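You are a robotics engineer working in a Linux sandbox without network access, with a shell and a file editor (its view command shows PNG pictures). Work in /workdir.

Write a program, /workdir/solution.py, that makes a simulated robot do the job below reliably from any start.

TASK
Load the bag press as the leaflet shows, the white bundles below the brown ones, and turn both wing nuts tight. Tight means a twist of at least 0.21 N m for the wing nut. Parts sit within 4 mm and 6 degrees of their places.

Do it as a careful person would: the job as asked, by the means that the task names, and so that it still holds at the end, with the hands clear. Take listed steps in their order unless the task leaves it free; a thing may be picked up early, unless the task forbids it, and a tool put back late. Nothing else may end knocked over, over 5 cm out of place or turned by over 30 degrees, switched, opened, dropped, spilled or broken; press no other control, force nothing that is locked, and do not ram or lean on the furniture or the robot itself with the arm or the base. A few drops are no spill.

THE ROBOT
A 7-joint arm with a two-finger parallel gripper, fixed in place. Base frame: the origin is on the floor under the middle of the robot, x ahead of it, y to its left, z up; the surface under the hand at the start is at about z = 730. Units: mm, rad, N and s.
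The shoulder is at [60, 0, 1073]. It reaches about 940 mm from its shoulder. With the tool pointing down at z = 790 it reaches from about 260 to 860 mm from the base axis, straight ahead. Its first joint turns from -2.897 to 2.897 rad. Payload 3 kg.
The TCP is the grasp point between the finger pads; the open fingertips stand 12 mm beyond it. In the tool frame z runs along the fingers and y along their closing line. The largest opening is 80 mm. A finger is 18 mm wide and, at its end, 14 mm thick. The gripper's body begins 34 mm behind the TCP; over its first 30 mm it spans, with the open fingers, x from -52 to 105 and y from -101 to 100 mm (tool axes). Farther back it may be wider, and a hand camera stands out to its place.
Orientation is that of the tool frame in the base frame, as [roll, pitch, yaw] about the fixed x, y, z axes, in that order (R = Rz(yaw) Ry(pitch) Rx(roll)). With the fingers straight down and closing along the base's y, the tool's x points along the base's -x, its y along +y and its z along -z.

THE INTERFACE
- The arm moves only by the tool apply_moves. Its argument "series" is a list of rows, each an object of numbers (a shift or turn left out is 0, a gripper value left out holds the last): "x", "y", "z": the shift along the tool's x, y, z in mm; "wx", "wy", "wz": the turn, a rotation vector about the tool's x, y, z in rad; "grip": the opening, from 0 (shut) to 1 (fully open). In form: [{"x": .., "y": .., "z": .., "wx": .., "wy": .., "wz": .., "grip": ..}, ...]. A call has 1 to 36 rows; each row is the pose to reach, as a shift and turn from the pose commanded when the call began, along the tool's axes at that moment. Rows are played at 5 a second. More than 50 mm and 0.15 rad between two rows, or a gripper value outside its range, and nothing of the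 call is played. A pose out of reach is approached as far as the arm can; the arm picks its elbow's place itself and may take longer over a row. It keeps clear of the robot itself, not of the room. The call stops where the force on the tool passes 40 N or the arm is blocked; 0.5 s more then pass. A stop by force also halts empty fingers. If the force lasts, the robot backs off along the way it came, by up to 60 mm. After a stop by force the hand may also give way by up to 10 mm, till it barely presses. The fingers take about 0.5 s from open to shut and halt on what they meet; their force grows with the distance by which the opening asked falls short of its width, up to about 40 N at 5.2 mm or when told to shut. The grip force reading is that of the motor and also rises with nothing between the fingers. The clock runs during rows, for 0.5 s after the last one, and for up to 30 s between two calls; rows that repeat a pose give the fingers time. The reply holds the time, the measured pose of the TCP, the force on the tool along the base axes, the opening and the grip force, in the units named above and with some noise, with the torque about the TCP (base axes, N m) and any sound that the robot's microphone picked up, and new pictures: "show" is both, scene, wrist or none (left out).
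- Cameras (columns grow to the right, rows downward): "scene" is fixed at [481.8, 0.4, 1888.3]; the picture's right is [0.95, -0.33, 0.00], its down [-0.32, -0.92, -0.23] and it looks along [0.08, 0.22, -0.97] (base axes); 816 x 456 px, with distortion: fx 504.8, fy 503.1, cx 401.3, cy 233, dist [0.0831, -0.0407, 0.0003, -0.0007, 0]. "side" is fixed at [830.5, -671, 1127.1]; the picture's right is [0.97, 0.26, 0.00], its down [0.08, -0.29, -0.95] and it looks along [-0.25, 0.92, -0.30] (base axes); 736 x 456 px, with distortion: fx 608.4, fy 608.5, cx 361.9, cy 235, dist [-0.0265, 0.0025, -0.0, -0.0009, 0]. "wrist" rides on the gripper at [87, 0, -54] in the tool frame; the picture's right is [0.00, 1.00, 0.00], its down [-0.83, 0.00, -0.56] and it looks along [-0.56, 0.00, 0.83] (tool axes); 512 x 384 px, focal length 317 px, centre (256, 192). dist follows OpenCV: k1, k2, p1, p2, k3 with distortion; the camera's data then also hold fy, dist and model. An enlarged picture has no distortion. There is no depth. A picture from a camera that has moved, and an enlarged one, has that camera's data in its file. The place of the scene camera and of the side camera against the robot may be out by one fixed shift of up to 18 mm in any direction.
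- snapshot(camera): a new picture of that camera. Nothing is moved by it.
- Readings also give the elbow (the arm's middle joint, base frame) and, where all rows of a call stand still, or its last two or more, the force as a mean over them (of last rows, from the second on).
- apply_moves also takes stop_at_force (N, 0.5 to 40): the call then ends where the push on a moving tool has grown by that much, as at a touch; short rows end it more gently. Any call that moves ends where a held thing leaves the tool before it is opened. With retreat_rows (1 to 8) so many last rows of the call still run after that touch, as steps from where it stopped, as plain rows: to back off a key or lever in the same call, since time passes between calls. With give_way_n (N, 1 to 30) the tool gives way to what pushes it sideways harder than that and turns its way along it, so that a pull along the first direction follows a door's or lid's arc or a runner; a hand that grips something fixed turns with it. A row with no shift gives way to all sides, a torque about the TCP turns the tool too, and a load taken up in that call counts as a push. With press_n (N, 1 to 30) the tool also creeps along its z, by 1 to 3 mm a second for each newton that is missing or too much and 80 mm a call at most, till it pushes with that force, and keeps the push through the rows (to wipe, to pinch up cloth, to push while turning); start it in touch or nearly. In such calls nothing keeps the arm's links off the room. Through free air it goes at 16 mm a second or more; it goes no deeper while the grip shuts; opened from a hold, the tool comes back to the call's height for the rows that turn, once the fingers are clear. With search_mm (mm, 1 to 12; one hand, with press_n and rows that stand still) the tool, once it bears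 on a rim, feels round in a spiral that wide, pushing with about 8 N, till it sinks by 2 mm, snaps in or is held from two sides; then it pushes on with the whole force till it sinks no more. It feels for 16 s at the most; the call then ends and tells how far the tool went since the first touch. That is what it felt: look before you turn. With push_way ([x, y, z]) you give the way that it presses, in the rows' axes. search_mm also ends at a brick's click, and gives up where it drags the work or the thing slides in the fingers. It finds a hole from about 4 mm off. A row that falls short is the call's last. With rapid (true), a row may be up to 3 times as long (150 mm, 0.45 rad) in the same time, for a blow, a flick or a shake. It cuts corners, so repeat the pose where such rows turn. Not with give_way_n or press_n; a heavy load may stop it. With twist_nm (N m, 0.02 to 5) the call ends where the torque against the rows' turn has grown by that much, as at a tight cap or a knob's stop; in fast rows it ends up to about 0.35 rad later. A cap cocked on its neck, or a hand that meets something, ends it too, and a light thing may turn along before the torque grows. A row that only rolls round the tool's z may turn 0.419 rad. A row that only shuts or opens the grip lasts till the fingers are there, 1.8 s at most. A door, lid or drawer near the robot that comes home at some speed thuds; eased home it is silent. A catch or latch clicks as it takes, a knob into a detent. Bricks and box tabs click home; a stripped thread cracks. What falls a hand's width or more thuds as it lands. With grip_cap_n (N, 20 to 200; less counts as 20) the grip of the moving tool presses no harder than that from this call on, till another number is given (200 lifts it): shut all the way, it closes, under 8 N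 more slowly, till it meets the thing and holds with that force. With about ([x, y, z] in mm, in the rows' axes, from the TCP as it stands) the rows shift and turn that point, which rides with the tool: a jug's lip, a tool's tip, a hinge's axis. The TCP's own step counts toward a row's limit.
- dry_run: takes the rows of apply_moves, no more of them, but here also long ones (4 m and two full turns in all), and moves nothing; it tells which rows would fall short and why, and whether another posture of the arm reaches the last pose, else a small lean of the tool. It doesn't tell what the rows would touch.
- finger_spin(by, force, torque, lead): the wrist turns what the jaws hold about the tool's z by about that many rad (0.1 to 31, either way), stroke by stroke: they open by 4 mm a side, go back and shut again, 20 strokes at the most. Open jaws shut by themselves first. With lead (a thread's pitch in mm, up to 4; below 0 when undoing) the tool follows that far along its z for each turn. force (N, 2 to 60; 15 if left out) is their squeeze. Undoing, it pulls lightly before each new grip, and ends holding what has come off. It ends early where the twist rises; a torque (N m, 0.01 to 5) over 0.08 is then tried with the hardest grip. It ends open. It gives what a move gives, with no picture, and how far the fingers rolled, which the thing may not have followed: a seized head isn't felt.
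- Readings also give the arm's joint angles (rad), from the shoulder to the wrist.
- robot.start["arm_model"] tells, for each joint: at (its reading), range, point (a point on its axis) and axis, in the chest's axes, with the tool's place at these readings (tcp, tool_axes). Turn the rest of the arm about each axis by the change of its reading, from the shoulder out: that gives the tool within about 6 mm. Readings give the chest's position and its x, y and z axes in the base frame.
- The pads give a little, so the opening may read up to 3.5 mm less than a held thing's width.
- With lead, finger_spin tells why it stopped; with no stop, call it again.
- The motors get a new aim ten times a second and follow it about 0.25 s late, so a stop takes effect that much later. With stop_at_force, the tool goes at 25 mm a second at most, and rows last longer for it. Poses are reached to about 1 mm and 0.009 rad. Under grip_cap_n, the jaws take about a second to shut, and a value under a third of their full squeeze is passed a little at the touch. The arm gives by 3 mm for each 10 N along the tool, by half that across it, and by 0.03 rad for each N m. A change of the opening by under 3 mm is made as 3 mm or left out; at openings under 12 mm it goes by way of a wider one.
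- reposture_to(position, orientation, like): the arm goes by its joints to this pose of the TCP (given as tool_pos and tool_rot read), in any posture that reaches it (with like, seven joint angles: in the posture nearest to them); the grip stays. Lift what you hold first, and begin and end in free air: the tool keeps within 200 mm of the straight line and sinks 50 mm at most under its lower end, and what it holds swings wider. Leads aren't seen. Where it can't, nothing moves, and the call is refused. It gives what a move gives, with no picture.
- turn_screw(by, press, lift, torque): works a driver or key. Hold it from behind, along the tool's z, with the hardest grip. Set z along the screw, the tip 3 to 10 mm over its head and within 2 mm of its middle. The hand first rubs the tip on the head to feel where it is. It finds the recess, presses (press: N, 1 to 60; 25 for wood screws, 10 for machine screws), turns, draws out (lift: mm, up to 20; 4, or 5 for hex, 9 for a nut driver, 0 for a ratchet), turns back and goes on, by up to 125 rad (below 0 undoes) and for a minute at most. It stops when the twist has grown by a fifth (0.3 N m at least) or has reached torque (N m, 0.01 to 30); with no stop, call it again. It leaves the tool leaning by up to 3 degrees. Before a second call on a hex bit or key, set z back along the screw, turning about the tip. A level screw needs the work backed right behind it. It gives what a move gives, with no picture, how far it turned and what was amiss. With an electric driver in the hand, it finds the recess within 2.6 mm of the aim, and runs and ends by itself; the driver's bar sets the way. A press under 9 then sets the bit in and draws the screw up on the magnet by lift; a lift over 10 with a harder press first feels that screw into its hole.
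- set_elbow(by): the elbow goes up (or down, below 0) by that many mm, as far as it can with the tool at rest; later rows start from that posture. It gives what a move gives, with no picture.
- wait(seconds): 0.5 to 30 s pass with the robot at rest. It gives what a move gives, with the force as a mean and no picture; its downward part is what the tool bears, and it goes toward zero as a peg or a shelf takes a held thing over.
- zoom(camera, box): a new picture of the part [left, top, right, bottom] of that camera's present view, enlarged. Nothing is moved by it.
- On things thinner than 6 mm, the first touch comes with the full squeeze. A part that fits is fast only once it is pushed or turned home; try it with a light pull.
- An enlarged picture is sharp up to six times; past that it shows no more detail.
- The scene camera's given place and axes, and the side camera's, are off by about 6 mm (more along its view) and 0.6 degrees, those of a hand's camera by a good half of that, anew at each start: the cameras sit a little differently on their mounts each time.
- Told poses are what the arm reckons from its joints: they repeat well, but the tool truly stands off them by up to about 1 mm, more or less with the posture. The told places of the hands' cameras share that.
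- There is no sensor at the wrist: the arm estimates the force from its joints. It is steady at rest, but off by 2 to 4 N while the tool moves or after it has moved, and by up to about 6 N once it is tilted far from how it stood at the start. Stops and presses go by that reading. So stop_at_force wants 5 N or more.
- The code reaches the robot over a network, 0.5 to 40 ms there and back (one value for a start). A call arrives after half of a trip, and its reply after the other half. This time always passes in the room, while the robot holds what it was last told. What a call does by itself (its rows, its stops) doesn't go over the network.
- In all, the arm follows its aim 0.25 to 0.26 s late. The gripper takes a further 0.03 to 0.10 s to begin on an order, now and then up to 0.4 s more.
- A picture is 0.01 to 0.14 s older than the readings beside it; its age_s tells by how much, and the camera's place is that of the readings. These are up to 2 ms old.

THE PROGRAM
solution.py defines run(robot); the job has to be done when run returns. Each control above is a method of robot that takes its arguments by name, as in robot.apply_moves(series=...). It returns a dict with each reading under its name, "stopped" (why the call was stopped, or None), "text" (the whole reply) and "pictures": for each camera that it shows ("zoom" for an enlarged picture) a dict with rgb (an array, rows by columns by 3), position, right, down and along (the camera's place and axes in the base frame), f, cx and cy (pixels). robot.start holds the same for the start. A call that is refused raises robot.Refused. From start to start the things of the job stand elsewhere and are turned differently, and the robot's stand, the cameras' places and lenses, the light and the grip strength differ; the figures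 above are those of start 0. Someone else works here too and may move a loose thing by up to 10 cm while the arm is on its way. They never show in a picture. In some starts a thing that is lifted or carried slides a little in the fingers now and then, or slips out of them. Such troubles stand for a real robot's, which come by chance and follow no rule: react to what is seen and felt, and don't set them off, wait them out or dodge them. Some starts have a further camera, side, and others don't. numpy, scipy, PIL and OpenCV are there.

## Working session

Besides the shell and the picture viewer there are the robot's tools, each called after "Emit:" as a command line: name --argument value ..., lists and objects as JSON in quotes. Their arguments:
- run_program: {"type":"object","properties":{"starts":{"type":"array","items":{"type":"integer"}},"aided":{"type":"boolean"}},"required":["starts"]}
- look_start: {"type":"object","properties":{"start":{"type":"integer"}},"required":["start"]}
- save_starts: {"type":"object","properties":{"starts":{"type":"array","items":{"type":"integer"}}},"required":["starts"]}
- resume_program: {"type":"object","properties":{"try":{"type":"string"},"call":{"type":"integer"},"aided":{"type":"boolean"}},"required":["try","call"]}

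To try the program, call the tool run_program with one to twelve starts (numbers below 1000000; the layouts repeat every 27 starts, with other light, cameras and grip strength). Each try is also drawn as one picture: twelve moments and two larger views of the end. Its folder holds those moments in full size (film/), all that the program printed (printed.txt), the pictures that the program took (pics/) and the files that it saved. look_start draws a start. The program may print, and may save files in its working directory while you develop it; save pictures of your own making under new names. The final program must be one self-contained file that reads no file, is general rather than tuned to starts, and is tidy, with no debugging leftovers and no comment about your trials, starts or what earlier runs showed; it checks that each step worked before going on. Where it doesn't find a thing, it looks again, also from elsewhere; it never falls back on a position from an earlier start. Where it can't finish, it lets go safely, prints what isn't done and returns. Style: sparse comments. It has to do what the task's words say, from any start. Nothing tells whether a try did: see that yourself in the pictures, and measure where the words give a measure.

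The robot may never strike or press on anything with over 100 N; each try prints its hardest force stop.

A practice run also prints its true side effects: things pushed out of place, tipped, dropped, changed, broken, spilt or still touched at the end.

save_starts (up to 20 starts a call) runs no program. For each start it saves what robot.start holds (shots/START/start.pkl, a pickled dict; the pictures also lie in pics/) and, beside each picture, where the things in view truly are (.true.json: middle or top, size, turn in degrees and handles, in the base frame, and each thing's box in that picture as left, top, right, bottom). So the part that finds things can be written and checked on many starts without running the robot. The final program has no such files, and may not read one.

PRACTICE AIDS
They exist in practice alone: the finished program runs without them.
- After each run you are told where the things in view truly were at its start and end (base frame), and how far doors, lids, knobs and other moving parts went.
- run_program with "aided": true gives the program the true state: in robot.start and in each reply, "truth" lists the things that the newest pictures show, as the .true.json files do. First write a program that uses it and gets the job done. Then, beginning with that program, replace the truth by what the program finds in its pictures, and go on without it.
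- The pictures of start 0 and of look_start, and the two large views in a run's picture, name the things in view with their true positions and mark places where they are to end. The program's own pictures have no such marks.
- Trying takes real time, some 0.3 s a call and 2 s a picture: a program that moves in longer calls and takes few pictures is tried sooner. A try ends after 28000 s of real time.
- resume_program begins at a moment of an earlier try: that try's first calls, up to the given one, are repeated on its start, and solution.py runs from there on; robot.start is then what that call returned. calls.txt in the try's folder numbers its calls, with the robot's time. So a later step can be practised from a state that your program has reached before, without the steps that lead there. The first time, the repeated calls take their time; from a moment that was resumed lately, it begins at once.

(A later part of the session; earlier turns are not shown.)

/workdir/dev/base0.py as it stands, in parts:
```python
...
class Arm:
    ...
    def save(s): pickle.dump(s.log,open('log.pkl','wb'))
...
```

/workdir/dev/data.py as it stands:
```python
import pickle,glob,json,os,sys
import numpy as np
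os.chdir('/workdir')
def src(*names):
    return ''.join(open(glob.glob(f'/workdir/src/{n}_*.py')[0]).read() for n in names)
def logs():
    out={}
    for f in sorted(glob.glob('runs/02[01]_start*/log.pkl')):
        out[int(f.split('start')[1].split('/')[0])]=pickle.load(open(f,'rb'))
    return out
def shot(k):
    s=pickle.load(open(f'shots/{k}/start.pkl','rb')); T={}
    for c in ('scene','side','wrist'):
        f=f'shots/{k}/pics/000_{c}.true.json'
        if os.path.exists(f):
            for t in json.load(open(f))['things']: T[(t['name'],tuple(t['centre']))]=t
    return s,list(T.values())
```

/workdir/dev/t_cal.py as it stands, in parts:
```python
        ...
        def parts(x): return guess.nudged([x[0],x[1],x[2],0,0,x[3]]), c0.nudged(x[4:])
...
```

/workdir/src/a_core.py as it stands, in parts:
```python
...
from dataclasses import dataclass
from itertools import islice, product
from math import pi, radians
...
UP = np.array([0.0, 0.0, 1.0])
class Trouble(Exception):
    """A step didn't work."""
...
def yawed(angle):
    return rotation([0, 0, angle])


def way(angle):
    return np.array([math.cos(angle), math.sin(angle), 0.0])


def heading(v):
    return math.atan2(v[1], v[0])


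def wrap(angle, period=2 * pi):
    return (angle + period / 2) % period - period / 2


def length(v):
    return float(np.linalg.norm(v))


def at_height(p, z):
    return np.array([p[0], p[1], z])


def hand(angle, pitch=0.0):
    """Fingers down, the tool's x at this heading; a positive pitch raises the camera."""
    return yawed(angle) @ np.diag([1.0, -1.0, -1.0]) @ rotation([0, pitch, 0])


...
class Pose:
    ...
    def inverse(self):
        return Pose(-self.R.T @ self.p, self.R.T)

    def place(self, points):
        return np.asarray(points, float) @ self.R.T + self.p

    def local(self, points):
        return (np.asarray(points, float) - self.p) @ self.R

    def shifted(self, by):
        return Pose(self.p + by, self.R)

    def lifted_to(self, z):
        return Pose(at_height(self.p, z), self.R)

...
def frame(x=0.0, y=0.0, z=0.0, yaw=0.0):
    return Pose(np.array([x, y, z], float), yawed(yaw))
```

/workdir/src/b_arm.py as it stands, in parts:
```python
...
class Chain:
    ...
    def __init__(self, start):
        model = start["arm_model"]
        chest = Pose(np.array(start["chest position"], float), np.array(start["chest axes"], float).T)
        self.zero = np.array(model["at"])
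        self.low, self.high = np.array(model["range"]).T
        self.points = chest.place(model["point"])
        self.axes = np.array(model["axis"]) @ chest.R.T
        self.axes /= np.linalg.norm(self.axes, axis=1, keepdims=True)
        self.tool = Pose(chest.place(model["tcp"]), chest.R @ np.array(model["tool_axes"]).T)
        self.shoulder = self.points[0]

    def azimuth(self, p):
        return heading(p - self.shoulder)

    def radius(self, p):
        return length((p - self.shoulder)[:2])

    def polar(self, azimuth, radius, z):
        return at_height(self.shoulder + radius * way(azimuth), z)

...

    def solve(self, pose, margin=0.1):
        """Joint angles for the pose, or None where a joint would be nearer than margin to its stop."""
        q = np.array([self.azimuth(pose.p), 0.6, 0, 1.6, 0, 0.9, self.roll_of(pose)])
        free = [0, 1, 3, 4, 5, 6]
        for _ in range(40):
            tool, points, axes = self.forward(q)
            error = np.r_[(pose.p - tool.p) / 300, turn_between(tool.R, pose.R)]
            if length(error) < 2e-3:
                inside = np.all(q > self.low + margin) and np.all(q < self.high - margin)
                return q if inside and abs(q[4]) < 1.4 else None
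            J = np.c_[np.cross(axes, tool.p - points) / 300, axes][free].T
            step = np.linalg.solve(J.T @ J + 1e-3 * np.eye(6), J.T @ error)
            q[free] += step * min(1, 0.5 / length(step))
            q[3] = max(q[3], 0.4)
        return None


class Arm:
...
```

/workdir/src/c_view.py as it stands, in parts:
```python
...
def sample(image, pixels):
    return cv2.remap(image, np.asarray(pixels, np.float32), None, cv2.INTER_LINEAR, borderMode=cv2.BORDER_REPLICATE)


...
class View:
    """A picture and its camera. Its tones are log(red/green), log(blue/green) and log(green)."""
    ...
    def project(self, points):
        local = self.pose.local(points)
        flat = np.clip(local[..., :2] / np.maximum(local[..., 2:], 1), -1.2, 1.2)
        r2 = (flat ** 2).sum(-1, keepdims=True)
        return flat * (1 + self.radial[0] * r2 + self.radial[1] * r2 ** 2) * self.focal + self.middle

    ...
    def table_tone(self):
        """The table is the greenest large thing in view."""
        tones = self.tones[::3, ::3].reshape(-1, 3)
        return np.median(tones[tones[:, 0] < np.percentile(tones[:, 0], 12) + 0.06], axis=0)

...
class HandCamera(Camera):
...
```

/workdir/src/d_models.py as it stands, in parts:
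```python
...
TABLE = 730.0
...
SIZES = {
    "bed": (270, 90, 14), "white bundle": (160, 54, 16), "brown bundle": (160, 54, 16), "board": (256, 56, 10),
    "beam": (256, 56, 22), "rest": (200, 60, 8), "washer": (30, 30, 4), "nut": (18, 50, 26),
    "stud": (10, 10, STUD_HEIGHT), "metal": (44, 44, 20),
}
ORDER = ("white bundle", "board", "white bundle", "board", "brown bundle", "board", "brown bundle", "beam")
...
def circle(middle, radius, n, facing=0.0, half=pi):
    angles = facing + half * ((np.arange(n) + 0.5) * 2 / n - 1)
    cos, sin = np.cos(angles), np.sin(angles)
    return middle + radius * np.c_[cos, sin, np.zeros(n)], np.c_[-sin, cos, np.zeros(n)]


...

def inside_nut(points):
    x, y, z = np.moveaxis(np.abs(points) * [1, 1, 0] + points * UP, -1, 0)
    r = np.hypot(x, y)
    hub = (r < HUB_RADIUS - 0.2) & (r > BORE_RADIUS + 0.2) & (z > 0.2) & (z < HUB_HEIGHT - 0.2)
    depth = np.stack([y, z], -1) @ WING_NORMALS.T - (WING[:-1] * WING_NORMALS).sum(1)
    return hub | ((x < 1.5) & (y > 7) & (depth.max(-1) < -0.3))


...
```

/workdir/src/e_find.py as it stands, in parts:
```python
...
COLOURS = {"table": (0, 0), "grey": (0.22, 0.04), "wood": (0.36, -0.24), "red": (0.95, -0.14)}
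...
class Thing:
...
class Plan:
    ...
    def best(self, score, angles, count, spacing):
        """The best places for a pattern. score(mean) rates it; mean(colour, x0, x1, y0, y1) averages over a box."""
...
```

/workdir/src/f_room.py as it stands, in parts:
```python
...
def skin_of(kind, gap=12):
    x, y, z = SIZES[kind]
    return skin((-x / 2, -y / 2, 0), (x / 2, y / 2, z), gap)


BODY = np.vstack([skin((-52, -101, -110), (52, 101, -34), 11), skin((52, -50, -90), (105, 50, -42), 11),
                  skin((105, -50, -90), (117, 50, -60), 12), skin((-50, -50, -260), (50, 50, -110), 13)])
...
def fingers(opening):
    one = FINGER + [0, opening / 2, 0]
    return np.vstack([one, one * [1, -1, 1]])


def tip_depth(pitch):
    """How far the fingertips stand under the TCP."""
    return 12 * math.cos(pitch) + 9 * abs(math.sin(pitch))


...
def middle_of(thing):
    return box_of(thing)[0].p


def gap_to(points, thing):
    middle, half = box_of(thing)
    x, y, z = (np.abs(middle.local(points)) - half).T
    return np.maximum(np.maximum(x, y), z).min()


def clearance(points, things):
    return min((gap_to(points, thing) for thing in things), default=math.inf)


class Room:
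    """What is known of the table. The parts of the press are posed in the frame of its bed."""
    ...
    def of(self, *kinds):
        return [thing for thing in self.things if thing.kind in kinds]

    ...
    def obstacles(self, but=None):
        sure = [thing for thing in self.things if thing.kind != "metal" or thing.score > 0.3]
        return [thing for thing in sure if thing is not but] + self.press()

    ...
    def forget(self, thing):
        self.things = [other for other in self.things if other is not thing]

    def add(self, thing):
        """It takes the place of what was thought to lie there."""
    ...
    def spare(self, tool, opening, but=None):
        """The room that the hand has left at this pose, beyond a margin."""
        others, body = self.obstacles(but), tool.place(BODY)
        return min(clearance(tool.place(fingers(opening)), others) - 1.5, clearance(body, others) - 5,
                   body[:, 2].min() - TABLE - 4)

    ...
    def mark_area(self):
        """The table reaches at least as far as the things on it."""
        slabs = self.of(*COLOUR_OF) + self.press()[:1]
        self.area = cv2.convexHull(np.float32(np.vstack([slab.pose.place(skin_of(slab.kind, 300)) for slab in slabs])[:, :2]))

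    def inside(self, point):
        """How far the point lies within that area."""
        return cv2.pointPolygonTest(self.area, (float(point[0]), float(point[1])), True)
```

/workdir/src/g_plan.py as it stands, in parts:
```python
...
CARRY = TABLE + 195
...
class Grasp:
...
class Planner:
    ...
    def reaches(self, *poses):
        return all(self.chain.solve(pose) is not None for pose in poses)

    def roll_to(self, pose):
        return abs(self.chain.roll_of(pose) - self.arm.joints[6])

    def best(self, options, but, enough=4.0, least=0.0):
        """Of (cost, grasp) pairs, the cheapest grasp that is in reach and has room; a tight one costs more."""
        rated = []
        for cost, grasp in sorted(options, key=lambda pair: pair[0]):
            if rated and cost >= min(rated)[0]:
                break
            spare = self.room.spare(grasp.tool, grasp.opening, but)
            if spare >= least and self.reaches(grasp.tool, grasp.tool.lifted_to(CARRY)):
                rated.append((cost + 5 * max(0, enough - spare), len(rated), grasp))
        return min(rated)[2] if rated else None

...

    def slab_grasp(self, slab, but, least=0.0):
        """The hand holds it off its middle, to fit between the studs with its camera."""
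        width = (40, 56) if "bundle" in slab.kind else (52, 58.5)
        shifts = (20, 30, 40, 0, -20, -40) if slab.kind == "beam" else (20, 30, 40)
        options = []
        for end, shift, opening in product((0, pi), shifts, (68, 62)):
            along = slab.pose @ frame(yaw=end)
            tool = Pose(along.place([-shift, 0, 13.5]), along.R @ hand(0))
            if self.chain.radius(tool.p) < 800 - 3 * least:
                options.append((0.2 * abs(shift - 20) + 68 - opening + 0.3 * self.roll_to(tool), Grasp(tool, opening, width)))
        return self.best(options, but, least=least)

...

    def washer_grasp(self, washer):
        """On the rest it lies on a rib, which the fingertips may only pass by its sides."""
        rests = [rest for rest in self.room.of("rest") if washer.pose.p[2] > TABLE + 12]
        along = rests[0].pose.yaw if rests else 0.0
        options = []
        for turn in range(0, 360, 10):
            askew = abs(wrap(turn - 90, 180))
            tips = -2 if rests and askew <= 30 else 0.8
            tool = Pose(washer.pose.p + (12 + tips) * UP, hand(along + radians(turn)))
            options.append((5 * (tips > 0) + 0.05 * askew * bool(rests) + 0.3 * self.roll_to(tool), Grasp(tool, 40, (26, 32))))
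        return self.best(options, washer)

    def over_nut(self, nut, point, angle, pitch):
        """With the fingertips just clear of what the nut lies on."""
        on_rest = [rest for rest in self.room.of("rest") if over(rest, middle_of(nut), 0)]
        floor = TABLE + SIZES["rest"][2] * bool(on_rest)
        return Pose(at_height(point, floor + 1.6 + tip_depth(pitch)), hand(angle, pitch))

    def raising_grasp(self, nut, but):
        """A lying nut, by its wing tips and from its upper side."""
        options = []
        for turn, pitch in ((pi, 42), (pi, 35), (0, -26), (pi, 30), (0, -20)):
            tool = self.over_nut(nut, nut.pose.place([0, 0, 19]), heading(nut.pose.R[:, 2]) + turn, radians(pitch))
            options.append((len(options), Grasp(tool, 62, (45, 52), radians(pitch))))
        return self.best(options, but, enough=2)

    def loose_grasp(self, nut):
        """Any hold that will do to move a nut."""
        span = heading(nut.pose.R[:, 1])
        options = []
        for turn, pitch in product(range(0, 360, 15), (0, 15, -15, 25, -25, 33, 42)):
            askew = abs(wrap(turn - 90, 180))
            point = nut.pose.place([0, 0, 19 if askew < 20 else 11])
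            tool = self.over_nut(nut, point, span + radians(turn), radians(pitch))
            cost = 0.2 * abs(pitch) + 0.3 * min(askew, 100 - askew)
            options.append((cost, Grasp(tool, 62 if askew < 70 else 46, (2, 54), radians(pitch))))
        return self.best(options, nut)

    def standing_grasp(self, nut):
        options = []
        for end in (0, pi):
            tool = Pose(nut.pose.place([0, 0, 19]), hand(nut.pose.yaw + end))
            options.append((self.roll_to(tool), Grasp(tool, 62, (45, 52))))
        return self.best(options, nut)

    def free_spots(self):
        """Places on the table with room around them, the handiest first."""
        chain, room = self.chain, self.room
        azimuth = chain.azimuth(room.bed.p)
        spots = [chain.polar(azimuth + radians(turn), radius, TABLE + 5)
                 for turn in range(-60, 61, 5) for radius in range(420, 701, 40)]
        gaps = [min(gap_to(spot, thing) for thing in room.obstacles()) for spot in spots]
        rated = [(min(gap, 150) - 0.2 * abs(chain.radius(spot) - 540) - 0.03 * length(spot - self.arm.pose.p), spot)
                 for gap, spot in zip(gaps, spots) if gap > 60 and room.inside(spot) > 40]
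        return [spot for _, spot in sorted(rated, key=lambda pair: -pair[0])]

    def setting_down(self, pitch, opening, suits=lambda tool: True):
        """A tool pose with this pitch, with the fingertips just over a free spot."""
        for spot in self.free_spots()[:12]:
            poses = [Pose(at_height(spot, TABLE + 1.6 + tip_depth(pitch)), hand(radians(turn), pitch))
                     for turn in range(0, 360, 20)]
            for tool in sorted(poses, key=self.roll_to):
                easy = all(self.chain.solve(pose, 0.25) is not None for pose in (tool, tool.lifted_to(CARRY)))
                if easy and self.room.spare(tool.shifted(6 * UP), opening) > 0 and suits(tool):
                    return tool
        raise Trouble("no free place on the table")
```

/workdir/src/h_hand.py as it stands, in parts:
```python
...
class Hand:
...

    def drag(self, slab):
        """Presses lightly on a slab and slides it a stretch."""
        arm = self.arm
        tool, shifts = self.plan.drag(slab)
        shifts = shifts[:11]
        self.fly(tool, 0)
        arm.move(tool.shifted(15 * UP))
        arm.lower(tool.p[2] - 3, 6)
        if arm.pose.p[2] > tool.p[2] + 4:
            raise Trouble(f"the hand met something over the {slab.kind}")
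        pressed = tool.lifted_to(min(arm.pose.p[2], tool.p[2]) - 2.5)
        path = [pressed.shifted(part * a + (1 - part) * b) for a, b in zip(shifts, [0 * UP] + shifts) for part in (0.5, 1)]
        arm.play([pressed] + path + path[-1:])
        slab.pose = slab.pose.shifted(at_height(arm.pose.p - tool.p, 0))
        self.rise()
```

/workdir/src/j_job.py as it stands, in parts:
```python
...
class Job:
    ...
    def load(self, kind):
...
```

```bash
cd /workdir; cat > dev/ed.py <<'EOF'
import glob
def path(n): return glob.glob(f'/workdir/src/{n}_*.py')[0]
def sub(n, old, new):
    s=open(path(n)).read(); assert s.count(old)==1,(n,old,s.count(old)); open(path(n),'w').write(s.replace(old,new))
def between(n, a, b, new):
    s=open(path(n)).read(); assert s.count(a)==1,(n,a,s.count(a)); i=s.index(a); j=s.index(b,i) if b else len(s); open(path(n),'w').write(s[:i]+new+s[j:])
EOF
python3 - <<'EOF'
exec(open('/workdir/dev/ed.py').read())
sub('b','''        self.shoulder = self.points[0]
''','''        self.shoulder, elbow, wrist = self.points[[0, 3, 5]]
        self.span = length(elbow - self.shoulder) + length(wrist - elbow)
        self.wrist = self.tool.local(wrist)
''')
sub('b','''        q = np.array([self.azimuth(pose.p), 0.6''','''        shoulder = pose.local(self.shoulder)
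        if math.hypot(length(shoulder[:2]) - length(self.wrist[:2]), shoulder[2] - self.wrist[2]) > self.span:
            return None
        q = np.array([self.azimuth(pose.p), 0.6''')
between('g','    def drag(self, slab):','    def washer_grasp','''    def drag(self, slab, step=14):
        """A tool pose with the shut fingers on a slab, and shifts that slide it toward where it can be gripped."""
        room, others = self.room, self.room.obstacles(slab)
        top, outline = slab.pose.place([0, 0, SIZES[slab.kind][2]]), slab.pose.place(skin_of(slab.kind))
        tools = []
        for pitch, turn in product((0, 15, -15, 25, -25, 35), range(0, 360, 15)):
            R = hand(slab.pose.yaw + radians(turn), radians(pitch))
            tools.append(Pose(top - R @ [-9 * np.sign(pitch), 0, 12], R))

        @cache
        def works(tool, node):
            pose = tools[tool].shifted(step * np.array([*node, 0]))
            return self.chain.within_span(pose) and room.spare(pose, 0, slab) > 0 and self.reaches(pose)

        tight = min(8, clearance(outline, others) - 1)
        edge = min(25, room.inside(slab.pose.p)) - 25
        queue, done = [(0.0, [(0, 0)])], set()
        while queue and queue[0][0] < 90:
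            cost, nodes = heapq.heappop(queue)
            if nodes[-1] in done:
                continue
            done.add(nodes[-1])
            shift = step * np.array([*nodes[-1], 0])
            moved, gap = Thing(slab.kind, slab.pose.shifted(shift)), clearance(outline + shift, others)
            if gap < tight or room.inside(moved.pose.p) < edge:
                continue
            if not any(all(works(tool, node) for node in nodes[-2:]) for tool in range(len(tools))):
                continue
            if len(nodes) > 1 and self.slab_grasp(moved, slab, least=6):
                legs = [len(list(takewhile(lambda node: works(tool, node), nodes[:12]))) for tool in range(len(tools))]
                return tools[np.argmax(legs)], [step * np.array([*node, 0]) for node in nodes[1:max(legs)]]
            for i, j in product((-1, 0, 1), repeat=2):
                more = math.hypot(i, j) * (1 + max(0, 18 - gap) / 8)
                heapq.heappush(queue, (cost + more, nodes + [(nodes[-1][0] + i, nodes[-1][1] + j)]))
        raise Trouble(f"no room to get at the {slab.kind}")

''')
sub('b','''        shoulder = pose.local(self.shoulder)
        if math.hypot(length(shoulder[:2]) - length(self.wrist[:2]), shoulder[2] - self.wrist[2]) > self.span:
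            return None
''','''        if not self.within_span(pose):
            return None
''')
sub('b','''    def solve(self''','''    def within_span(self, pose):
        shoulder = pose.local(self.shoulder)
        return math.hypot(length(shoulder[:2]) - length(self.wrist[:2]), shoulder[2] - self.wrist[2]) < self.span

    def solve(self''')
sub('a','from itertools import islice, product','from functools import cache\nfrom itertools import islice, product, takewhile')
sub('h','''        shifts = shifts[:11]
''','')
EOF
cat > dev/t_plan.py <<'EOF'
exec(open('/workdir/dev/data.py').read()); exec(src('a','b','c','d','e','f','g'))
import time
R_=pickle.load(open('tmp/rooms.pkl','rb'))
class Rb: pass
def setup(k):
    s,_=shot(k); r=Rb(); r.start=s; arm=Arm(r); room=Room()
    room.things=[Thing(n,Pose(p.copy(),R)) for n,p,R in R_[k]]
    b=room.of('bed')[0]; room.forget(b); room.bed=b.pose; room.mark_area()
    return room,Planner(arm,HandCamera(arm),room)
def sim(k):
    room,plan=setup(k); msg=[]; t0=time.time()
    for kind in ORDER:
        slab=plan.first_of(kind)[0] if hasattr(plan,'first_of') else min(room.of(kind),key=lambda s:(not plan.slab_grasp(s,s),plan.chain.radius(s.pose.p)))
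        for i in range(9):
            if plan.slab_grasp(slab,slab): break
            try: tool,sh=plan.drag(slab)
            except Trouble: msg.append('FAIL '+kind); break
            slab.pose=slab.pose.shifted(sh[-1]); msg.append('%s:%d/%d'%(kind[:3],length(sh[-1]),round(math.degrees(math.asin(tool.R[2,0])))))
        room.forget(slab); room.parts.append(Thing(kind,frame(z=room.top())))
    for i in range(2):
        G=[(w,plan.washer_grasp(w)) for w in room.of('washer')]; G.sort(key=lambda g:g[1] is None); w,g=G[0]
        if not g: msg.append('FAIL washer')
        elif g.tool.p[2]>757: msg.append('w-high')
        room.forget(w)
    for i in range(2):
        G=[(n,plan.raising_grasp(n,n),plan.loose_grasp(n)) for n in room.of('nut')]; G.sort(key=lambda g:(g[1] is None,g[2] is None)); n,g,l=G[0]
        msg.append('raise%d'%round(math.degrees(g.pitch)) if g else 'loose%d'%round(math.degrees(l.pitch)) if l else 'FAIL nut')
        room.forget(n)
    print(k,'%.0fs'%(time.time()-t0),' '.join(msg),flush=True)
if __name__=='__main__':
    from multiprocessing import Pool
    Pool(2).map(sim,[int(a) for a in sys.argv[1:]] or range(27),1)
EOF
OMP_NUM_THREADS=1 python3 dev/t_plan.py | sort -n
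```

```text
0 1s bro:28/15 bea:28/0 raise42 loose-25
1 3s bea:154/15 bea:137/25 FAIL washer raise-20 loose0
2 2s boa:39/0 bea:31/0 raise30 raise35
3 2s bro:50/0 loose25 loose33
4 0s loose0 loose-15
5 0s w-high loose0 loose15
6 1s bea:179/25 raise35 loose0
7 2s boa:56/0 bea:19/0 raise-26 raise42
8 0s raise35 raise30
9 1s boa:28/0 loose0 loose-15
10 2s bea:81/0 raise42 loose-15
11 1s FAIL white bundle bea:14/0 raise42 loose33
12 3s FAIL white bundle bea:120/0 raise35 raise42
13 2s bea:159/0 raise35 raise42
14 1s bea:39/15 w-high raise42 loose15
15 2s bro:50/25 w-high raise-20 loose0
16 6s whi:31/0 bro:19/0 bea:168/0 raise35 loose0
17 1s bro:50/15 w-high loose0 loose15
18 1s bea:19/0 raise35 loose33
19 2s boa:39/0 bro:19/0 raise42 loose-15
20 2s boa:50/0 raise42 loose0
21 1s boa:50/0 raise-26 loose0
22 1s bea:31/0 raise35 loose33
23 0s raise42 loose0
24 3s boa:39/0 bea:120/0 w-high raise42 loose-15
25 2s boa:39/0 boa:84/25 loose15 loose0
26 5s bea:208/0 bea:81/0 w-high raise-20 FAIL nut
```

```bash
cd /workdir; cat > dev/t_p2.py <<'EOF'
__name__='x'; exec(open('/workdir/dev/t_plan.py').read())
np.set_printoptions(precision=0,suppress=True)
for k in range(27):
    room,plan=setup(k); L=room.of('leaflet')[0]
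    print(k,'bed',L.pose.local(room.bed.p)[:2],'beam',L.pose.local(room.of('beam')[0].pose.p)[:2],[ (round(plan.chain.radius(middle_of(n))),L.pose.local(middle_of(n))[:2]) for n in room.of('nut') if plan.chain.radius(middle_of(n))>800])
room,plan=setup(26); c=plan.chain
n=max(room.of('nut'),key=lambda n:c.radius(n.pose.p)); m=middle_of(n); az=c.azimuth(m); print(math.degrees(heading(n.pose.R[:,1])-az))
for pitch in(30,36,42,46):
    for s in(0,5,10):
        t=plan.over_nut(n,m-s*way(az),az,radians(pitch)); print(pitch,s,plan.reaches(t),round(room.spare(t,62,n),1),end=' | ')
EOF
python3 dev/t_p2.py
```

```text
0 bed [-122. -294.] beam [-11. -76.] [(858, array([-492.,  -20.]))]
1 bed [  28. -282.] beam [  29. -119.] []
2 bed [  12. -261.] beam [ -29. -144.] [(845, array([-238.,  -87.]))]
3 bed [-117. -289.] beam [-107. -109.] [(864, array([-308.,    4.])), (863, array([-383.,  -20.]))]
4 bed [ -12. -298.] beam [-101. -100.] []
5 bed [   5. -256.] beam [124. -93.] []
6 bed [  95. -269.] beam [-178.  -84.] []
7 bed [ 114. -269.] beam [  81. -145.] []
8 bed [  39. -264.] beam [  28. -100.] []
9 bed [-107. -316.] beam [-135. -117.] [(814, array([-385., -103.]))]
10 bed [-109. -248.] beam [-106. -132.] []
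11 bed [  49. -266.] beam [  89. -140.] [(871, array([-397., -105.]))]
12 bed [ -94. -242.] beam [ -76. -109.] []
13 bed [ -24. -231.] beam [  1. -86.] [(804, array([-205.,  -76.]))]
14 bed [  93. -273.] beam [-123.  -93.] [(802, array([-386., -268.]))]
15 bed [-114. -326.] beam [-273.  -93.] []
16 bed [ -75. -225.] beam [ -84. -103.] []
17 bed [ -68. -270.] beam [ -69. -104.] [(813, array([-381., -123.]))]
18 bed [  79. -288.] beam [  21. -171.] [(868, array([-370., -127.]))]
19 bed [  97. -276.] beam [  78. -117.] []
20 bed [ 103. -290.] beam [ 145. -103.] []
21 bed [ -69. -250.] beam [-107. -118.] [(826, array([-528., -183.]))]
22 bed [ -12. -267.] beam [-56. -85.] []
23 bed [ -41. -300.] beam [-143. -115.] []
24 bed [ -57. -272.] beam [ -62. -158.] [(804, array([-262.,  -61.]))]
25 bed [ -75. -302.] beam [-108. -117.] [(826, array([-308.,  -53.]))]
26 bed [ -58. -222.] beam [ -80. -100.] [(881, array([-283.,    5.]))]
2.42938556066636
30 0 False -30.1 | 30 5 False -29.8 | 30 10 True -30.5 | 36 0 False -29.0 | 36 5 True -28.7 | 36 10 True -24.6 | 42 0 True -26.9 | 42 5 True -22.8 | 42 10 True -18.6 | 46 0 True -23.0 | 46 5 True -18.9 | 46 10 True -14.8 | 
```

```bash
cd /workdir; python3 - <<'EOF'
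exec(open('/workdir/dev/ed.py').read())
sub('f','''        others, body = self.obstacles(but), tool.place(BODY)
        return min(clearance(tool.place(fingers(opening)), others) - 1.5, clearance(body, others) - 5,
                   body[:, 2].min() - TABLE - 4)''','''        body = tool.place(BODY)
        return min(clearance(tool.place(fingers(opening)), self.obstacles(but)) - 1.5,
                   clearance(body, self.obstacles()) - 5, body[:, 2].min() - TABLE - 4)''')
sub('g','''            spare = self.room.spare(grasp.tool, grasp.opening, but)
''','''            if not self.chain.within_span(grasp.tool):
                continue
            spare = self.room.spare(grasp.tool, grasp.opening, but)
''')
between('g','    def slab_grasp(','    def drag(','''    def slab_grasps(self, slab, shifts, pitches):
        width = (40, 56) if "bundle" in slab.kind else (52, 58.5)
        for end, shift, pitch, opening in product((0, pi), shifts, np.radians(pitches), (68, 62)):
            along = slab.pose @ frame(yaw=end)
            tool = Pose(along.place([-shift, 0, 1.5 + tip_depth(pitch)]), along.R @ hand(0, pitch))
            cost = 0.2 * abs(shift - 20) + 15 * abs(pitch) + 68 - opening + 0.3 * self.roll_to(tool)
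            yield cost, Grasp(tool, opening, width, pitch)

    def slab_grasp(self, slab, but, least=0.0):
        """The hand holds it off its middle, to fit between the studs with its camera."""
        shifts = (20, 30, 40, 0, -20, -40) if slab.kind == "beam" else (20, 30, 40)
        near = [pair for pair in self.slab_grasps(slab, shifts, [0]) if self.chain.radius(pair[1].tool.p) < 800 - 3 * least]
        return self.best(near, but, least=least)

    def awkward_grasp(self, slab):
        """Any hold that will do to move a slab."""
        return self.best(self.slab_grasps(slab, range(-60, 61, 20), (0, 12, -12, 24, -24, 34)), slab)

''')
sub('g','''        raise Trouble(f"no room to get at the {slab.kind}")
''','''        return None
''')
between('g','    def washer_grasp(','    def over_nut','''    def washer_grasp(self, washer):
        """On the rest it lies on a rib, which the fingertips may only pass by its sides."""
        rests = [rest for rest in self.room.of("rest") if washer.pose.p[2] > TABLE + 12]
        along = rests[0].pose.yaw if rests else 0.0
        options = []
        for turn, pitch in product(range(0, 360, 10), np.radians([0, 8, -8, 15, -15])):
            askew = abs(wrap(turn - 90, 180)) * bool(rests)
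            sunk = rests and askew <= 30
            R = hand(along + radians(turn), pitch)
            if sunk:
                tool = Pose(washer.pose.p + 2 * UP - 8 * R[:, 2], R)
            else:
                tool = Pose(washer.pose.p + 0.8 * UP - R @ [-7 * np.sign(pitch), 0, 12], R)
            cost = 5 * (not sunk) + 60 * abs(pitch) + 0.05 * askew + 0.3 * self.roll_to(tool)
            options.append((cost, Grasp(tool, 40, (26, 32), pitch)))
        return self.best(options, washer)

''')
between('g','    def raising_grasp(','    def standing_grasp','''    def raising_grasp(self, nut, but):
        """A lying nut, by its wing tips and from its upper side."""
        options = []
        pitches = ((pi, 42), (pi, 35), (0, -26), (pi, 30), (0, -20)) if tilt_of(nut) < 1.75 else ((pi, 10), (0, -10))
        for turn, pitch in pitches:
            tool = self.over_nut(nut, nut.pose.place([0, 0, 19]), heading(nut.pose.R[:, 2]) + turn, radians(pitch))
            options.append((len(options), Grasp(tool, 62, (45, 52), radians(pitch))))
        return self.best(options, but, enough=2)

    def loose_grasp(self, nut):
        """Any hold that will do to move a nut."""
        span, outward = heading(nut.pose.R[:, 1]), way(self.chain.azimuth(nut.pose.p))
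        options = []
        for turn, pitch, short in product(range(0, 360, 10), (0, 15, -15, 25, -28, 35, 44), (0, 8)):
            askew = abs(wrap(turn - 90, 180))
            point = nut.pose.place([0, 0, 19 if askew < 20 else 11]) - short * outward
            tool = self.over_nut(nut, point, span + radians(turn), radians(pitch))
            cost = 0.2 * abs(pitch) + 0.3 * min(askew, 100 - askew) + 2 * short
            options.append((cost, Grasp(tool, 62 if askew < 70 else 46, (2, 54), radians(pitch))))
        return self.best(options, nut)

''')
between('g','    def free_spots(',None,'''    def free_spots(self):
        """Places on the table with room around them, the handiest first."""
        chain, room = self.chain, self.room
        azimuth = chain.azimuth(room.bed.p)
        spots = [chain.polar(azimuth + radians(turn), radius, TABLE + 5)
                 for turn in range(-60, 61, 3) for radius in range(400, 751, 25)]
        rated = [(min(150, clearance(spot, room.obstacles())), spot) for spot in spots if room.inside(spot) > 25]
        rated.sort(key=lambda pair: 0.2 * abs(chain.radius(pair[1]) - 540) + 0.03 * length(pair[1] - self.arm.pose.p) - pair[0])
        return [spot for gap, spot in rated if gap > 40]

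    def setting_down(self, held, pitch, opening, suits=lambda thing: True):
        """A tool pose with this pitch that lays the held thing on a free spot, the fingertips just over the table."""
        cloud = skin_of(held.kind)
        for spot in self.free_spots():
            poses = [Pose(at_height(spot, TABLE + 1.6 + tip_depth(pitch)), hand(radians(turn), pitch))
                     for turn in range(0, 360, 15)]
            for tool in sorted(poses, key=self.roll_to):
                laid = Thing(held.kind, tool @ held.pose)
                if clearance(laid.pose.place(cloud), self.room.obstacles()) < 15 or self.room.inside(laid.pose.p) < 15:
                    continue
                easy = all(self.chain.solve(pose, 0.25) is not None for pose in (tool, tool.lifted_to(CARRY)))
                if easy and self.room.spare(tool.shifted(6 * UP), opening) > 0 and suits(laid):
                    return tool
        raise Trouble("no free place on the table")


''')
sub('d','''def inside_nut(points):''','''def tilt_of(thing):
    return math.acos(np.clip(thing.pose.R[2, 2], -1, 1))


def inside_nut(points):''')
s=open('/workdir/dev/t_plan.py').read()
s=s.replace('''            try: tool,sh=plan.drag(slab)
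            except Trouble: msg.append('FAIL '+kind); break
''','''            d=plan.drag(slab)
            if not d:
                g=plan.awkward_grasp(slab)
                if not g: msg.append('FAIL '+kind); break
                room.forget(slab); held=Thing(kind,g.tool.inverse()@slab.pose)
                t=plan.setting_down(held,g.pitch,70,lambda l:plan.slab_grasp(l,None,least=3)); msg.append('awk%d/%d'%(held.pose.p[0],math.degrees(g.pitch))); break
            tool,sh=d
''').replace("elif g.tool.p[2]>757: msg.append('w-high')","elif g.tool.p[2]>757 or g.pitch: msg.append('w%d/%d'%(g.tool.p[2],round(math.degrees(g.pitch))))")
open('/workdir/dev/t_plan.py','w').write(s)
EOF
OMP_NUM_THREADS=1 python3 dev/t_plan.py 1 5 11 12 14 15 17 24 26 3| sort -n; ls runs/023_start5/pics | tail -4; grep 'pic #' runs/023_start5/log.txt | tail -2; python3 -c "
import json,glob; print(json.load(open(sorted(glob.glob('runs/023_start5/pics/*zoom*.json'))[0])))" | cut -c1-600
```

```text
1 3s bea:154/15 bea:137/25 w755/-8 raise-20 loose0
3 1s bro:50/0 loose25 loose25
5 0s w758/0 loose0 loose15
11 1s FAIL white bundle bea:14/0 raise42 loose35
12 3s FAIL white bundle bea:120/0 raise35 raise42
14 1s bea:39/15 w758/0 raise42 loose15
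15 1s bro:50/25 w758/0 raise-20 loose0
17 1s bro:50/15 w758/0 loose0 loose15
24 4s boa:39/0 bea:120/0 w758/0 raise42 loose-15
26 6s bea:208/0 bea:81/0 w758/0 raise-20 loose44
514_zoom.json
514_zoom.png
523_scene.json
523_scene.png
      pic #465 wrist
        pic #469 wrist
{'position': [562.0, 229.9, 985.5], 'right': [-0.8838, -0.4679, 0.0019], 'down': [-0.3846, 0.7288, 0.5666], 'along': [-0.2665, 0.5001, -0.824], 'f': 1028.0, 'cx': 256.0, 'cy': 448.0, 'age_s': 0.037}
```

```bash
cd /workdir; cat > dev/t_p3.py <<'EOF'
__name__='x'; exec(open('/workdir/dev/t_plan.py').read())
from PIL import Image
ims=[]
for k in (11,12):
    room,plan=setup(k); c=plan.chain
    w=sorted(room.of('white bundle'),key=lambda s:c.radius(s.pose.p)); room.forget(w[0]); w=w[1]
    room.forget(min(room.of('board'),key=lambda s:c.radius(s.pose.p)))
    print(k,c.radius(w.pose.p),math.degrees(wrap(w.pose.yaw-c.azimuth(w.pose.p),pi)))
    rows=[]
    for cost,g in plan.slab_grasps(w,range(-60,61,20),(0,12,-12,24,-24,34)):
        if g.opening==62 and plan.reaches(g.tool):
            b=g.tool.place(BODY); worst=min(room.obstacles(),key=lambda t:gap_to(b,t))
            rows.append((round(room.spare(g.tool,62,w),1),round(math.degrees(g.pitch)),round((g.tool.inverse()@w.pose).p[0]),worst.kind,round(clearance(g.tool.place(fingers(62)),room.obstacles(w)),1)))
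    print(sorted(rows)[::-1][:6])
    im=np.full((500,700,3),(90,160,150),np.uint8); az=c.azimuth(room.bed.p); S=.8
    def px(p):
        q=yawed(-az)@(np.array([p[0],p[1],0])-at_height(c.shoulder,0)); return np.array([520-q[1]*S,830-q[0]*S])
    for r in (794,880): cv2.circle(im,(520,830),int(r*S),(0,0,0),1)
    for t in room.obstacles():
        P=t.pose.place([[-210,0,0],[210,0,0],[210,135,0],[-210,135,0]]) if t.kind=='leaflet' else t.pose.place(skin_of(t.kind,300))
        cv2.polylines(im,[cv2.convexHull(np.int32([px(p) for p in P]))],True,(255,255,255) if t is w else (0,0,0),2)
    ims.append(im)
Image.fromarray(np.hstack(ims)).save('tmp/m1.png')
EOF
python3 dev/t_p3.py
```

```text
11 813.87073798239 75.43682988134844
[(np.float64(-0.8), 12, 56, 'leaflet', np.float64(9.1)), (np.float64(-0.8), -12, -56, 'leaflet', np.float64(9.1)), (np.float64(-6.0), 24, 48, 'leaflet', np.float64(9.1)), (np.float64(-6.1), 24, 30, 'leaflet', np.float64(9.5)), (np.float64(-6.1), -24, -30, 'leaflet', np.float64(9.5)), (np.float64(-10.7), 34, 41, 'leaflet', np.float64(9.1))]
12 855.2013579128602 -64.05096647466188
[]
```

View /workdir/tmp/m1.png

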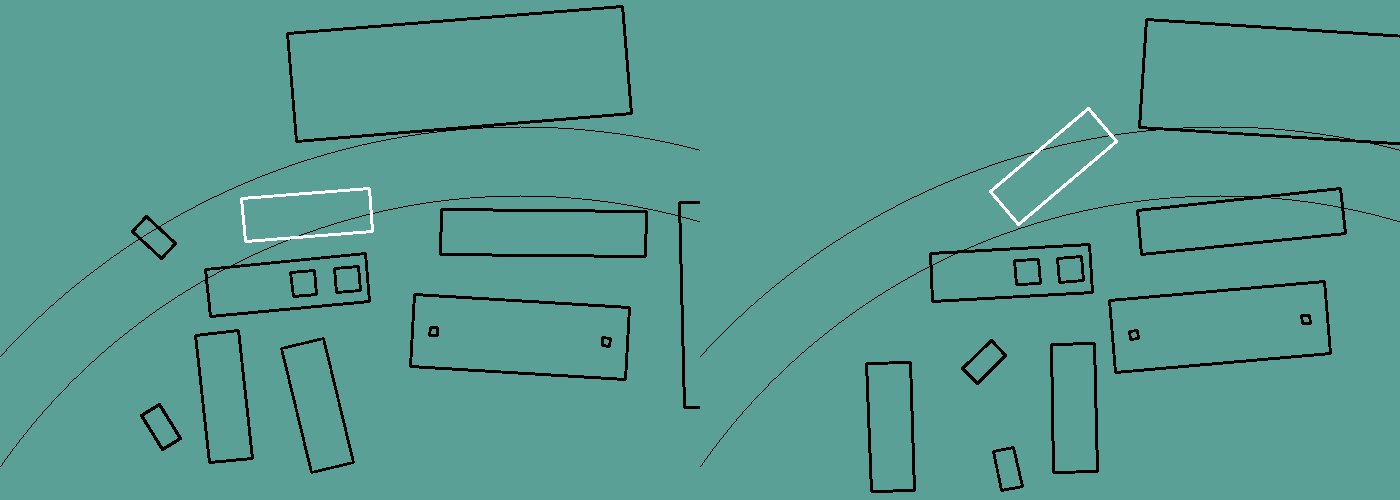

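```bash
cd /workdir; python3 - <<'EOF'
exec(open('/workdir/dev/ed.py').read())
between('b','    def within_span(','    def solve(','''    def slack(self, pose):
        """How much farther the arm could stretch."""
        shoulder = pose.local(self.shoulder)
        return self.span - math.hypot(length(shoulder[:2]) - length(self.wrist[:2]), shoulder[2] - self.wrist[2])

''')
sub('b','if not self.within_span(pose):','if self.slack(pose) < 0:')
sub('g','''            if not self.chain.within_span(grasp.tool):
                continue
            spare = self.room.spare(grasp.tool, grasp.opening, but)
''','''            spare = self.chain.slack(grasp.tool) / 2 - 0.5
            if spare >= least:
                spare = min(spare, self.room.spare(grasp.tool, grasp.opening, but))
''')
sub('g','''        near = [pair for pair in self.slab_grasps(slab, shifts, [0]) if self.chain.radius(pair[1].tool.p) < 800 - 3 * least]
        return self.best(near, but, least=least)''','''        return self.best(self.slab_grasps(slab, shifts, [0]), but, least=least)''')
sub('g','def awkward_grasp(self, slab):','def awkward_grasp(self, slab, but, least=0.0):')
sub('g','(0, 12, -12, 24, -24, 34)), slab)','(0, 12, -12, 24, -24, 34)), but, least=least)')
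between('g','    def drag(self','    def washer_grasp','''    def drag(self, slab, step=12):
        """A tool pose with the shut fingers on a slab, and shifts that slide it toward where it can be gripped."""
        room, others = self.room, self.room.obstacles(slab)
        top, outline = slab.pose.place([0, 0, SIZES[slab.kind][2]]), slab.pose.place(skin_of(slab.kind))
        tools = []
        for pitch, turn in product((0, 15, -15, 25, -25, 35), range(0, 360, 15)):
            R = hand(slab.pose.yaw + radians(turn), radians(pitch))
            tools.append(Pose(top - R @ [-9 * np.sign(pitch), 0, 12], R))

        def shift(node):
            return step * np.array([*node, 0])

        @cache
        def works(tool, node):
            pose = tools[tool].shifted(shift(node))
            return self.chain.slack(pose) > 4 and room.spare(pose, 0, slab) > 0 and self.reaches(pose)

        tight = min(6, clearance(outline, others) - 1)
        edge = min(25, room.inside(slab.pose.p)) - 25
        queue, done, path = [(0.0, [(0, 0)])], set(), []
        while queue and queue[0][0] < 100:
            cost, nodes = heapq.heappop(queue)
            node = nodes[-1]
            if node in done:
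                continue
            done.add(node)
            moved, gap = Thing(slab.kind, slab.pose.shifted(shift(node))), clearance(outline + shift(node), others)
            pressable = any(all(works(tool, node) for node in nodes[-2:]) for tool in range(len(tools)))
            if not pressable or gap < tight or room.inside(moved.pose.p) < edge:
                continue
            if len(nodes) > 1 and self.slab_grasp(moved, slab, least=5):
                path = nodes
                break
            if not path and self.awkward_grasp(moved, slab, least=2 * (len(nodes) > 1)):
                path = nodes
            for i, j in product((-1, 0, 1), repeat=2):
                more = math.hypot(i, j) * (1 + max(0, 18 - gap) / 8)
                heapq.heappush(queue, (cost + more, nodes + [(node[0] + i, node[1] + j)]))
        legs = [len(list(takewhile(lambda node: works(tool, node), path[:14]))) for tool in range(len(tools))]
        return (tools[np.argmax(legs)], [shift(node) for node in path[1:max(legs)]]) if len(path) > 1 else None

''')
s=open('/workdir/dev/t_plan.py').read().replace('awkward_grasp(slab)','awkward_grasp(slab,slab)'); open('/workdir/dev/t_plan.py','w').write(s)
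EOF
OMP_NUM_THREADS=1 python3 dev/t_plan.py | sort -n
cat > dev/runlog.py <<'EOF'
exec(open('/workdir/dev/data.py').read()); exec(src('a','b','c','d','e','f'))
import re
from PIL import Image
np.set_printoptions(precision=2,suppress=True,linewidth=200)
def P(s):
    a=s.split(); return Pose(np.array(a[:3],float),Rotation.from_euler('ZYX',[float(x) for x in a[3].split('/')],degrees=True).as_matrix())
class Run:
    def __init__(s,name):
        s.dir=glob.glob(f'runs/{name}')[0]; s.lines=[l.strip() for l in open(s.dir+'/log.txt')]
        a=[l for l in s.lines if l.startswith('= adjust')][-1]; s.bed,s.mount,s.base=[P(x) for x in re.findall(r'<([^>]*)>',a.split('->')[1])]
        r=[l for l in s.lines if l.startswith('= register')]
        s.scene=P(re.findall(r'<([^>]*)>',r[-1].split('->')[1])[0]) if r else frame()
    def view(s,n):
        f=glob.glob(f'{s.dir}/pics/{n:03d}_*.png')[0]; pic=json.load(open(f[:-3]+'json')); pic['rgb']=np.array(Image.open(f).convert('RGB'))
        v=View(pic); v.raw=pic['rgb']; v.pose=s.scene@v.told if 'scene' in f else s.base@v.told@s.mount
        return v
    def pic_before(s,i):
        while not s.lines[i].startswith('pic #'): i-=1
        return int(s.lines[i].split()[1][1:])
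    def table(s):
        return s.view([int(l.split()[1][1:]) for l in s.lines if l.startswith('pic #') and 'wrist' in l][1]).table_tone()
def draw(v,pose,outline,s=1,im=None):
    if im is None: im=cv2.resize(v.raw,None,fx=s,fy=s,interpolation=cv2.INTER_CUBIC)
    for u in v.project(pose.place(outline(pose.local(v.pose.p))[0])): cv2.circle(im,tuple(int(c) for c in np.round((u+.5)*s-.5)),1,(255,0,255),-1)
    return im
def sheet(ims,cols,out='tmp/m1.png',scale=1):
    ims=[cv2.resize(i,None,fx=scale,fy=scale,interpolation=cv2.INTER_AREA) for i in ims]; ims+=[ims[0]*0]*(-len(ims)%cols)
    Image.fromarray(np.vstack([np.hstack(ims[i:i+cols]) for i in range(0,len(ims),cols)])).save(out)
EOF
cat > dev/t_met.py <<'EOF'
exec(open('/workdir/dev/runlog.py').read())
G=np.array(list(product(np.arange(-8,9,2.),np.arange(-24,25,2.),np.arange(1,26,2.)))); NUT=G[inside_nut(G)&(abs(G[:,0])<.1)]
WA=np.vstack([circle(4*UP,r,16)[0] for r in(8,12)])
for k in(2,4,5,7,8):
    r=Run(f'023_start{k}'); t=r.table(); seen=0
    for i,l in enumerate(r.lines):
        m=re.match(r'< measure_metal (\w+)<(.*)>([\d.]+)',l)
        if m and seen<7:
            seen+=1
            v=r.view(r.pic_before(i)); T=sample(v.tones,v.project(P(m[2]).place(NUT if m[1]=='nut' else WA))[None])[0]-t
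            near=np.argmin([np.linalg.norm(T[:,:2]-c,axis=1) for c in COLOURS.values()],0)
            print(k,m[1],m[3],np.median(T,0),np.bincount(near,minlength=4)/len(T))
EOF
python3 dev/t_met.py
```

```text
0 1s bro:24/15 bea:26/0 raise42 loose35
1 9s bea:156/15 bea:134/25 w755/-8 w755/-8 raise-20 loose-15
2 5s boa:43/0 bea:26/0 raise30 raise35
3 3s bro:43/0 loose25 loose35
4 0s loose0 loose0
5 0s w758/0 loose0 loose15
6 3s bea:187/25 raise35 loose0
7 4s boa:48/0 bea:24/0 raise-26 raise42
8 0s raise35 raise30
9 1s boa:26/15 loose0 loose-15
10 4s bea:26/0 raise42 loose-15
11 2s whi:49/15 bea:12/0 raise42 loose35
12 2s FAIL white bundle bea:24/0 raise35 raise42
13 11s bea:153/0 raise35 raise42
14 1s bea:26/15 w758/0 raise42 loose15
15 6s bro:50/25 w758/0 raise-20 loose0
16 18s whi:26/0 bro:24/0 bea:161/0 raise35 loose0
17 1s bro:50/15 w758/0 loose0 loose15
18 1s bea:16/0 raise35 loose35
19 3s boa:37/0 bro:16/0 raise42 loose0
20 3s boa:43/0 raise42 loose0
21 5s boa:50/0 raise-26 loose0
22 2s bea:26/0 raise35 loose35
23 0s raise42 loose-15
24 8s boa:37/0 bea:49/0 w758/0 raise42 loose-15
25 3s boa:37/0 boa:84/25 loose15 loose0
26 7s bea:103/0 w758/0 raise-20 loose44Traceback (most recent call last):
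  File "/workdir/dev/t_met.py", line 10, in <module>
    v=r.view(r.pic_before(i)); T=sample(v.tones,v.project(P(m[2]).place(NUT if m[1]=='nut' else WA))[None])[0]-t
  File "<string>", line 14, in view
IndexError: list index out of range
```

```bash
cd /workdir; ls runs/023_start2/pics | grep png | tr '\n' ' ' | cut -c1-900; echo; grep 'pic #' runs/023_start2/log.txt | awk '{print $2}' | tr '\n' ' ' | cut -c1-600; echo; ls runs/023_start2/pics | grep -c png; grep -c 'pic #' runs/023_start2/log.txt; wc -l runs/023_start2/calls.txt; grep -n -e zoom -e snap runs/023_start2/calls.txt | head -5
```

```text
000_scene.png 000_side.png 000_wrist.png 003_scene.png 010_wrist.png 012_wrist.png 017_wrist.png 021_zoom.png 023_zoom.png 028_zoom.png 030_zoom.png 036_zoom.png 039_zoom.png 042_zoom.png 044_zoom.png 049_wrist.png 054_wrist.png 059_wrist.png 061_wrist.png 070_wrist.png 076_wrist.png 085_wrist.png 088_zoom.png 090_zoom.png 092_wrist.png 100_wrist.png 108_wrist.png 118_wrist.png 120_zoom.png 122_zoom.png 126_wrist.png 134_wrist.png 141_wrist.png 150_wrist.png 152_zoom.png 154_zoom.png 159_wrist.png 166_wrist.png 173_wrist.png 184_wrist.png 186_zoom.png 190_zoom.png 193_wrist.png 196_wrist.png 203_wrist.png 211_wrist.png 213_zoom.png 216_zoom.png 219_wrist.png 229_wrist.png 231_wrist.png 239_wrist.png 245_wrist.png 252_wrist.png 254_zoom.png 256_zoom.png 259_wrist.png 267_wrist.png 273_wrist.png 281_wrist.png 283_zoom.png 285_zoom.png 287_wrist.png 299_wrist.png 302_wrist.png 308_wrist.png

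#3 #8 #10 #14 #17 #19 #23 #25 #30 #32 #35 #37 #41 #45 #49 #51 #58 #63 #71 #73 #75 #77 #84 #90 #99 #101 #103 #106 #113 #119 #127 #129 #131 #135 #142 #148 #158 #160 #163 #166 #169 #175 #182 #184 #187 #190 #199 #201 #208 #214 #220 #222 #224 #227 #234 #240 #247 #249 #251 #253 #264 #267 #272 #278 #280 #283 #286 #289 #296 #301 #318 #321 #329 #335 #338 #342 #348 #358 #361 #364 #367 #374 #380 #383 #391 #396 #406 #409 #411 #413 #416 #424 #436 #439 #446 #451 #465 #488 #491 #495 #508 #511 #518 #523 #533 #560 #571 #582 #595 #609 #621 #633 #648 #658 #672 #683 

120
116
700 runs/023_start2/calls.txt
3:3 4.9 s snapshot
8:8 22.5 s snapshot
10:10 23.7 s snapshot
14:14 31.0 s snapshot
17:17 35.2 s zoom
```

```bash
cd /workdir; python3 - <<'EOF'
s=open('/workdir/dev/runlog.py').read()
s=s.replace('''f=glob.glob(f'{s.dir}/pics/{n:03d}_*.png')[0];''','''f=s.files[n];''')
s=s.replace('''        r=[l for l in s.lines if l.startswith('= register')]''','''        s.files=dict(zip([int(l.split()[1][1:]) for l in s.lines if l.startswith('pic #')],sorted((f for f in glob.glob(s.dir+'/pics/*.png') if '/000_' not in f),key=lambda f:int(f.split('/')[-1].split('_')[0]))))
        r=[l for l in s.lines if l.startswith('= register')]''')
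open('/workdir/dev/runlog.py','w').write(s)
EOF
python3 dev/t_met.py
cat > dev/t_p4.py <<'EOF'
__name__='x'; exec(open('/workdir/dev/t_plan.py').read())
room,plan=setup(12); c=plan.chain
w=max(room.of('white bundle'),key=lambda s:c.radius(s.pose.p))
for d in(0,12):
  m=Thing(w.kind,w.pose.shifted(-d*way(c.azimuth(room.bed.p))))
  print(sorted([(round(c.slack(g.tool)),round(math.degrees(g.pitch)),round((g.tool.inverse()@m.pose).p[0]),round(room.spare(g.tool,62,w)),plan.reaches(g.tool)) for _,g in plan.slab_grasps(m,range(-60,61,20),(0,12,-12,24,-24,34)) if g.opening==62])[::-1][:6])
EOF
python3 dev/t_p4.py
```

```text
2 washer 0.92 [0.23 0.04 0.34] [0. 1. 0. 0.]
2 washer 0.86 [0.23 0.04 0.3 ] [0. 1. 0. 0.]
2 washer 0.92 [0.23 0.04 0.34] [0. 1. 0. 0.]
2 nut 0.42 [ 0.43 -0.26 -0.02] [0.27 0.   0.73 0.  ]
2 washer 0.87 [0.23 0.04 0.29] [0. 1. 0. 0.]
2 washer 0.86 [0.23 0.04 0.3 ] [0. 1. 0. 0.]
2 nut 0.79 [0.23 0.04 0.29] [0.03 0.97 0.   0.  ]
4 washer 0.95 [0.23 0.04 0.38] [0. 1. 0. 0.]
4 nut 0.37 [ 0.42 -0.25  0.05] [0.33 0.   0.67 0.  ]
4 washer 0.96 [0.23 0.04 0.39] [0. 1. 0. 0.]
4 nut 0.79 [0.23 0.04 0.31] [0.03 0.97 0.   0.  ]
4 nut 0.82 [0.23 0.05 0.52] [0.03 0.97 0.   0.  ]
4 nut 0.65 [ 0.06 -0.   -0.29] [0.57 0.43 0.   0.  ]
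4 nut 0.80 [0.23 0.03 0.15] [0.01 0.99 0.   0.  ]
5 washer 0.84 [0.23 0.04 0.34] [0. 1. 0. 0.]
5 nut 0.43 [ 0.43 -0.27  0.43] [0. 0. 1. 0.]
5 washer 0.94 [0.23 0.04 0.47] [0. 1. 0. 0.]
5 nut 0.42 [ 0.43 -0.27  0.42] [0. 0. 1. 0.]
5 nut 0.39 [ 0.44 -0.28  0.38] [0. 0. 1. 0.]
5 nut 0.47 [ 0.44 -0.28  0.33] [0. 0. 1. 0.]
5 nut 0.48 [ 0.44 -0.28  0.34] [0. 0. 1. 0.]
7 washer 0.94 [0.23 0.04 0.09] [0. 1. 0. 0.]
7 nut 0.53 [ 0.41 -0.25  0.11] [0.33 0.   0.67 0.  ]
7 washer 0.97 [0.22 0.04 0.29] [0. 1. 0. 0.]
7 nut 0.52 [ 0.41 -0.25 -0.02] [0.33 0.   0.67 0.  ]
7 nut 0.52 [ 0.41 -0.24 -0.07] [0.38 0.   0.62 0.  ]
7 nut 0.50 [ 0.41 -0.25 -0.03] [0.37 0.01 0.62 0.  ]
7 nut 0.46 [ 0.41 -0.25 -0.02] [0.33 0.   0.67 0.  ]
8 washer 0.91 [0.24 0.05 0.35] [0. 1. 0. 0.]
8 washer 0.94 [0.24 0.04 0.36] [0. 1. 0. 0.]
8 nut 0.77 [0.24 0.04 0.18] [0.03 0.97 0.   0.  ]
8 nut 0.79 [ 0.24  0.02 -0.01] [0.01 0.99 0.   0.  ]
8 nut 0.63 [ 0.14  0.01 -0.17] [0.47 0.53 0.   0.  ]
8 nut 0.85 [0.24 0.04 0.2 ] [0.01 0.99 0.   0.  ]
8 nut 0.72 [0.25 0.01 0.06] [0.01 0.99 0.   0.  ]
[(-6, 34, 41, -5, False), (-11, 24, 48, 1, False), (-11, -24, -48, -1, False), (-12, 34, 24, -5, False), (-17, 24, 30, 1, False), (-17, -24, -30, -1, False)]
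[(4, 34, 41, -4, True), (0, 24, 48, 1, True), (0, -24, -48, -1, True), (-1, 34, 24, -5, False), (-6, 24, 30, 1, False), (-6, -24, -30, -1, False)]
```

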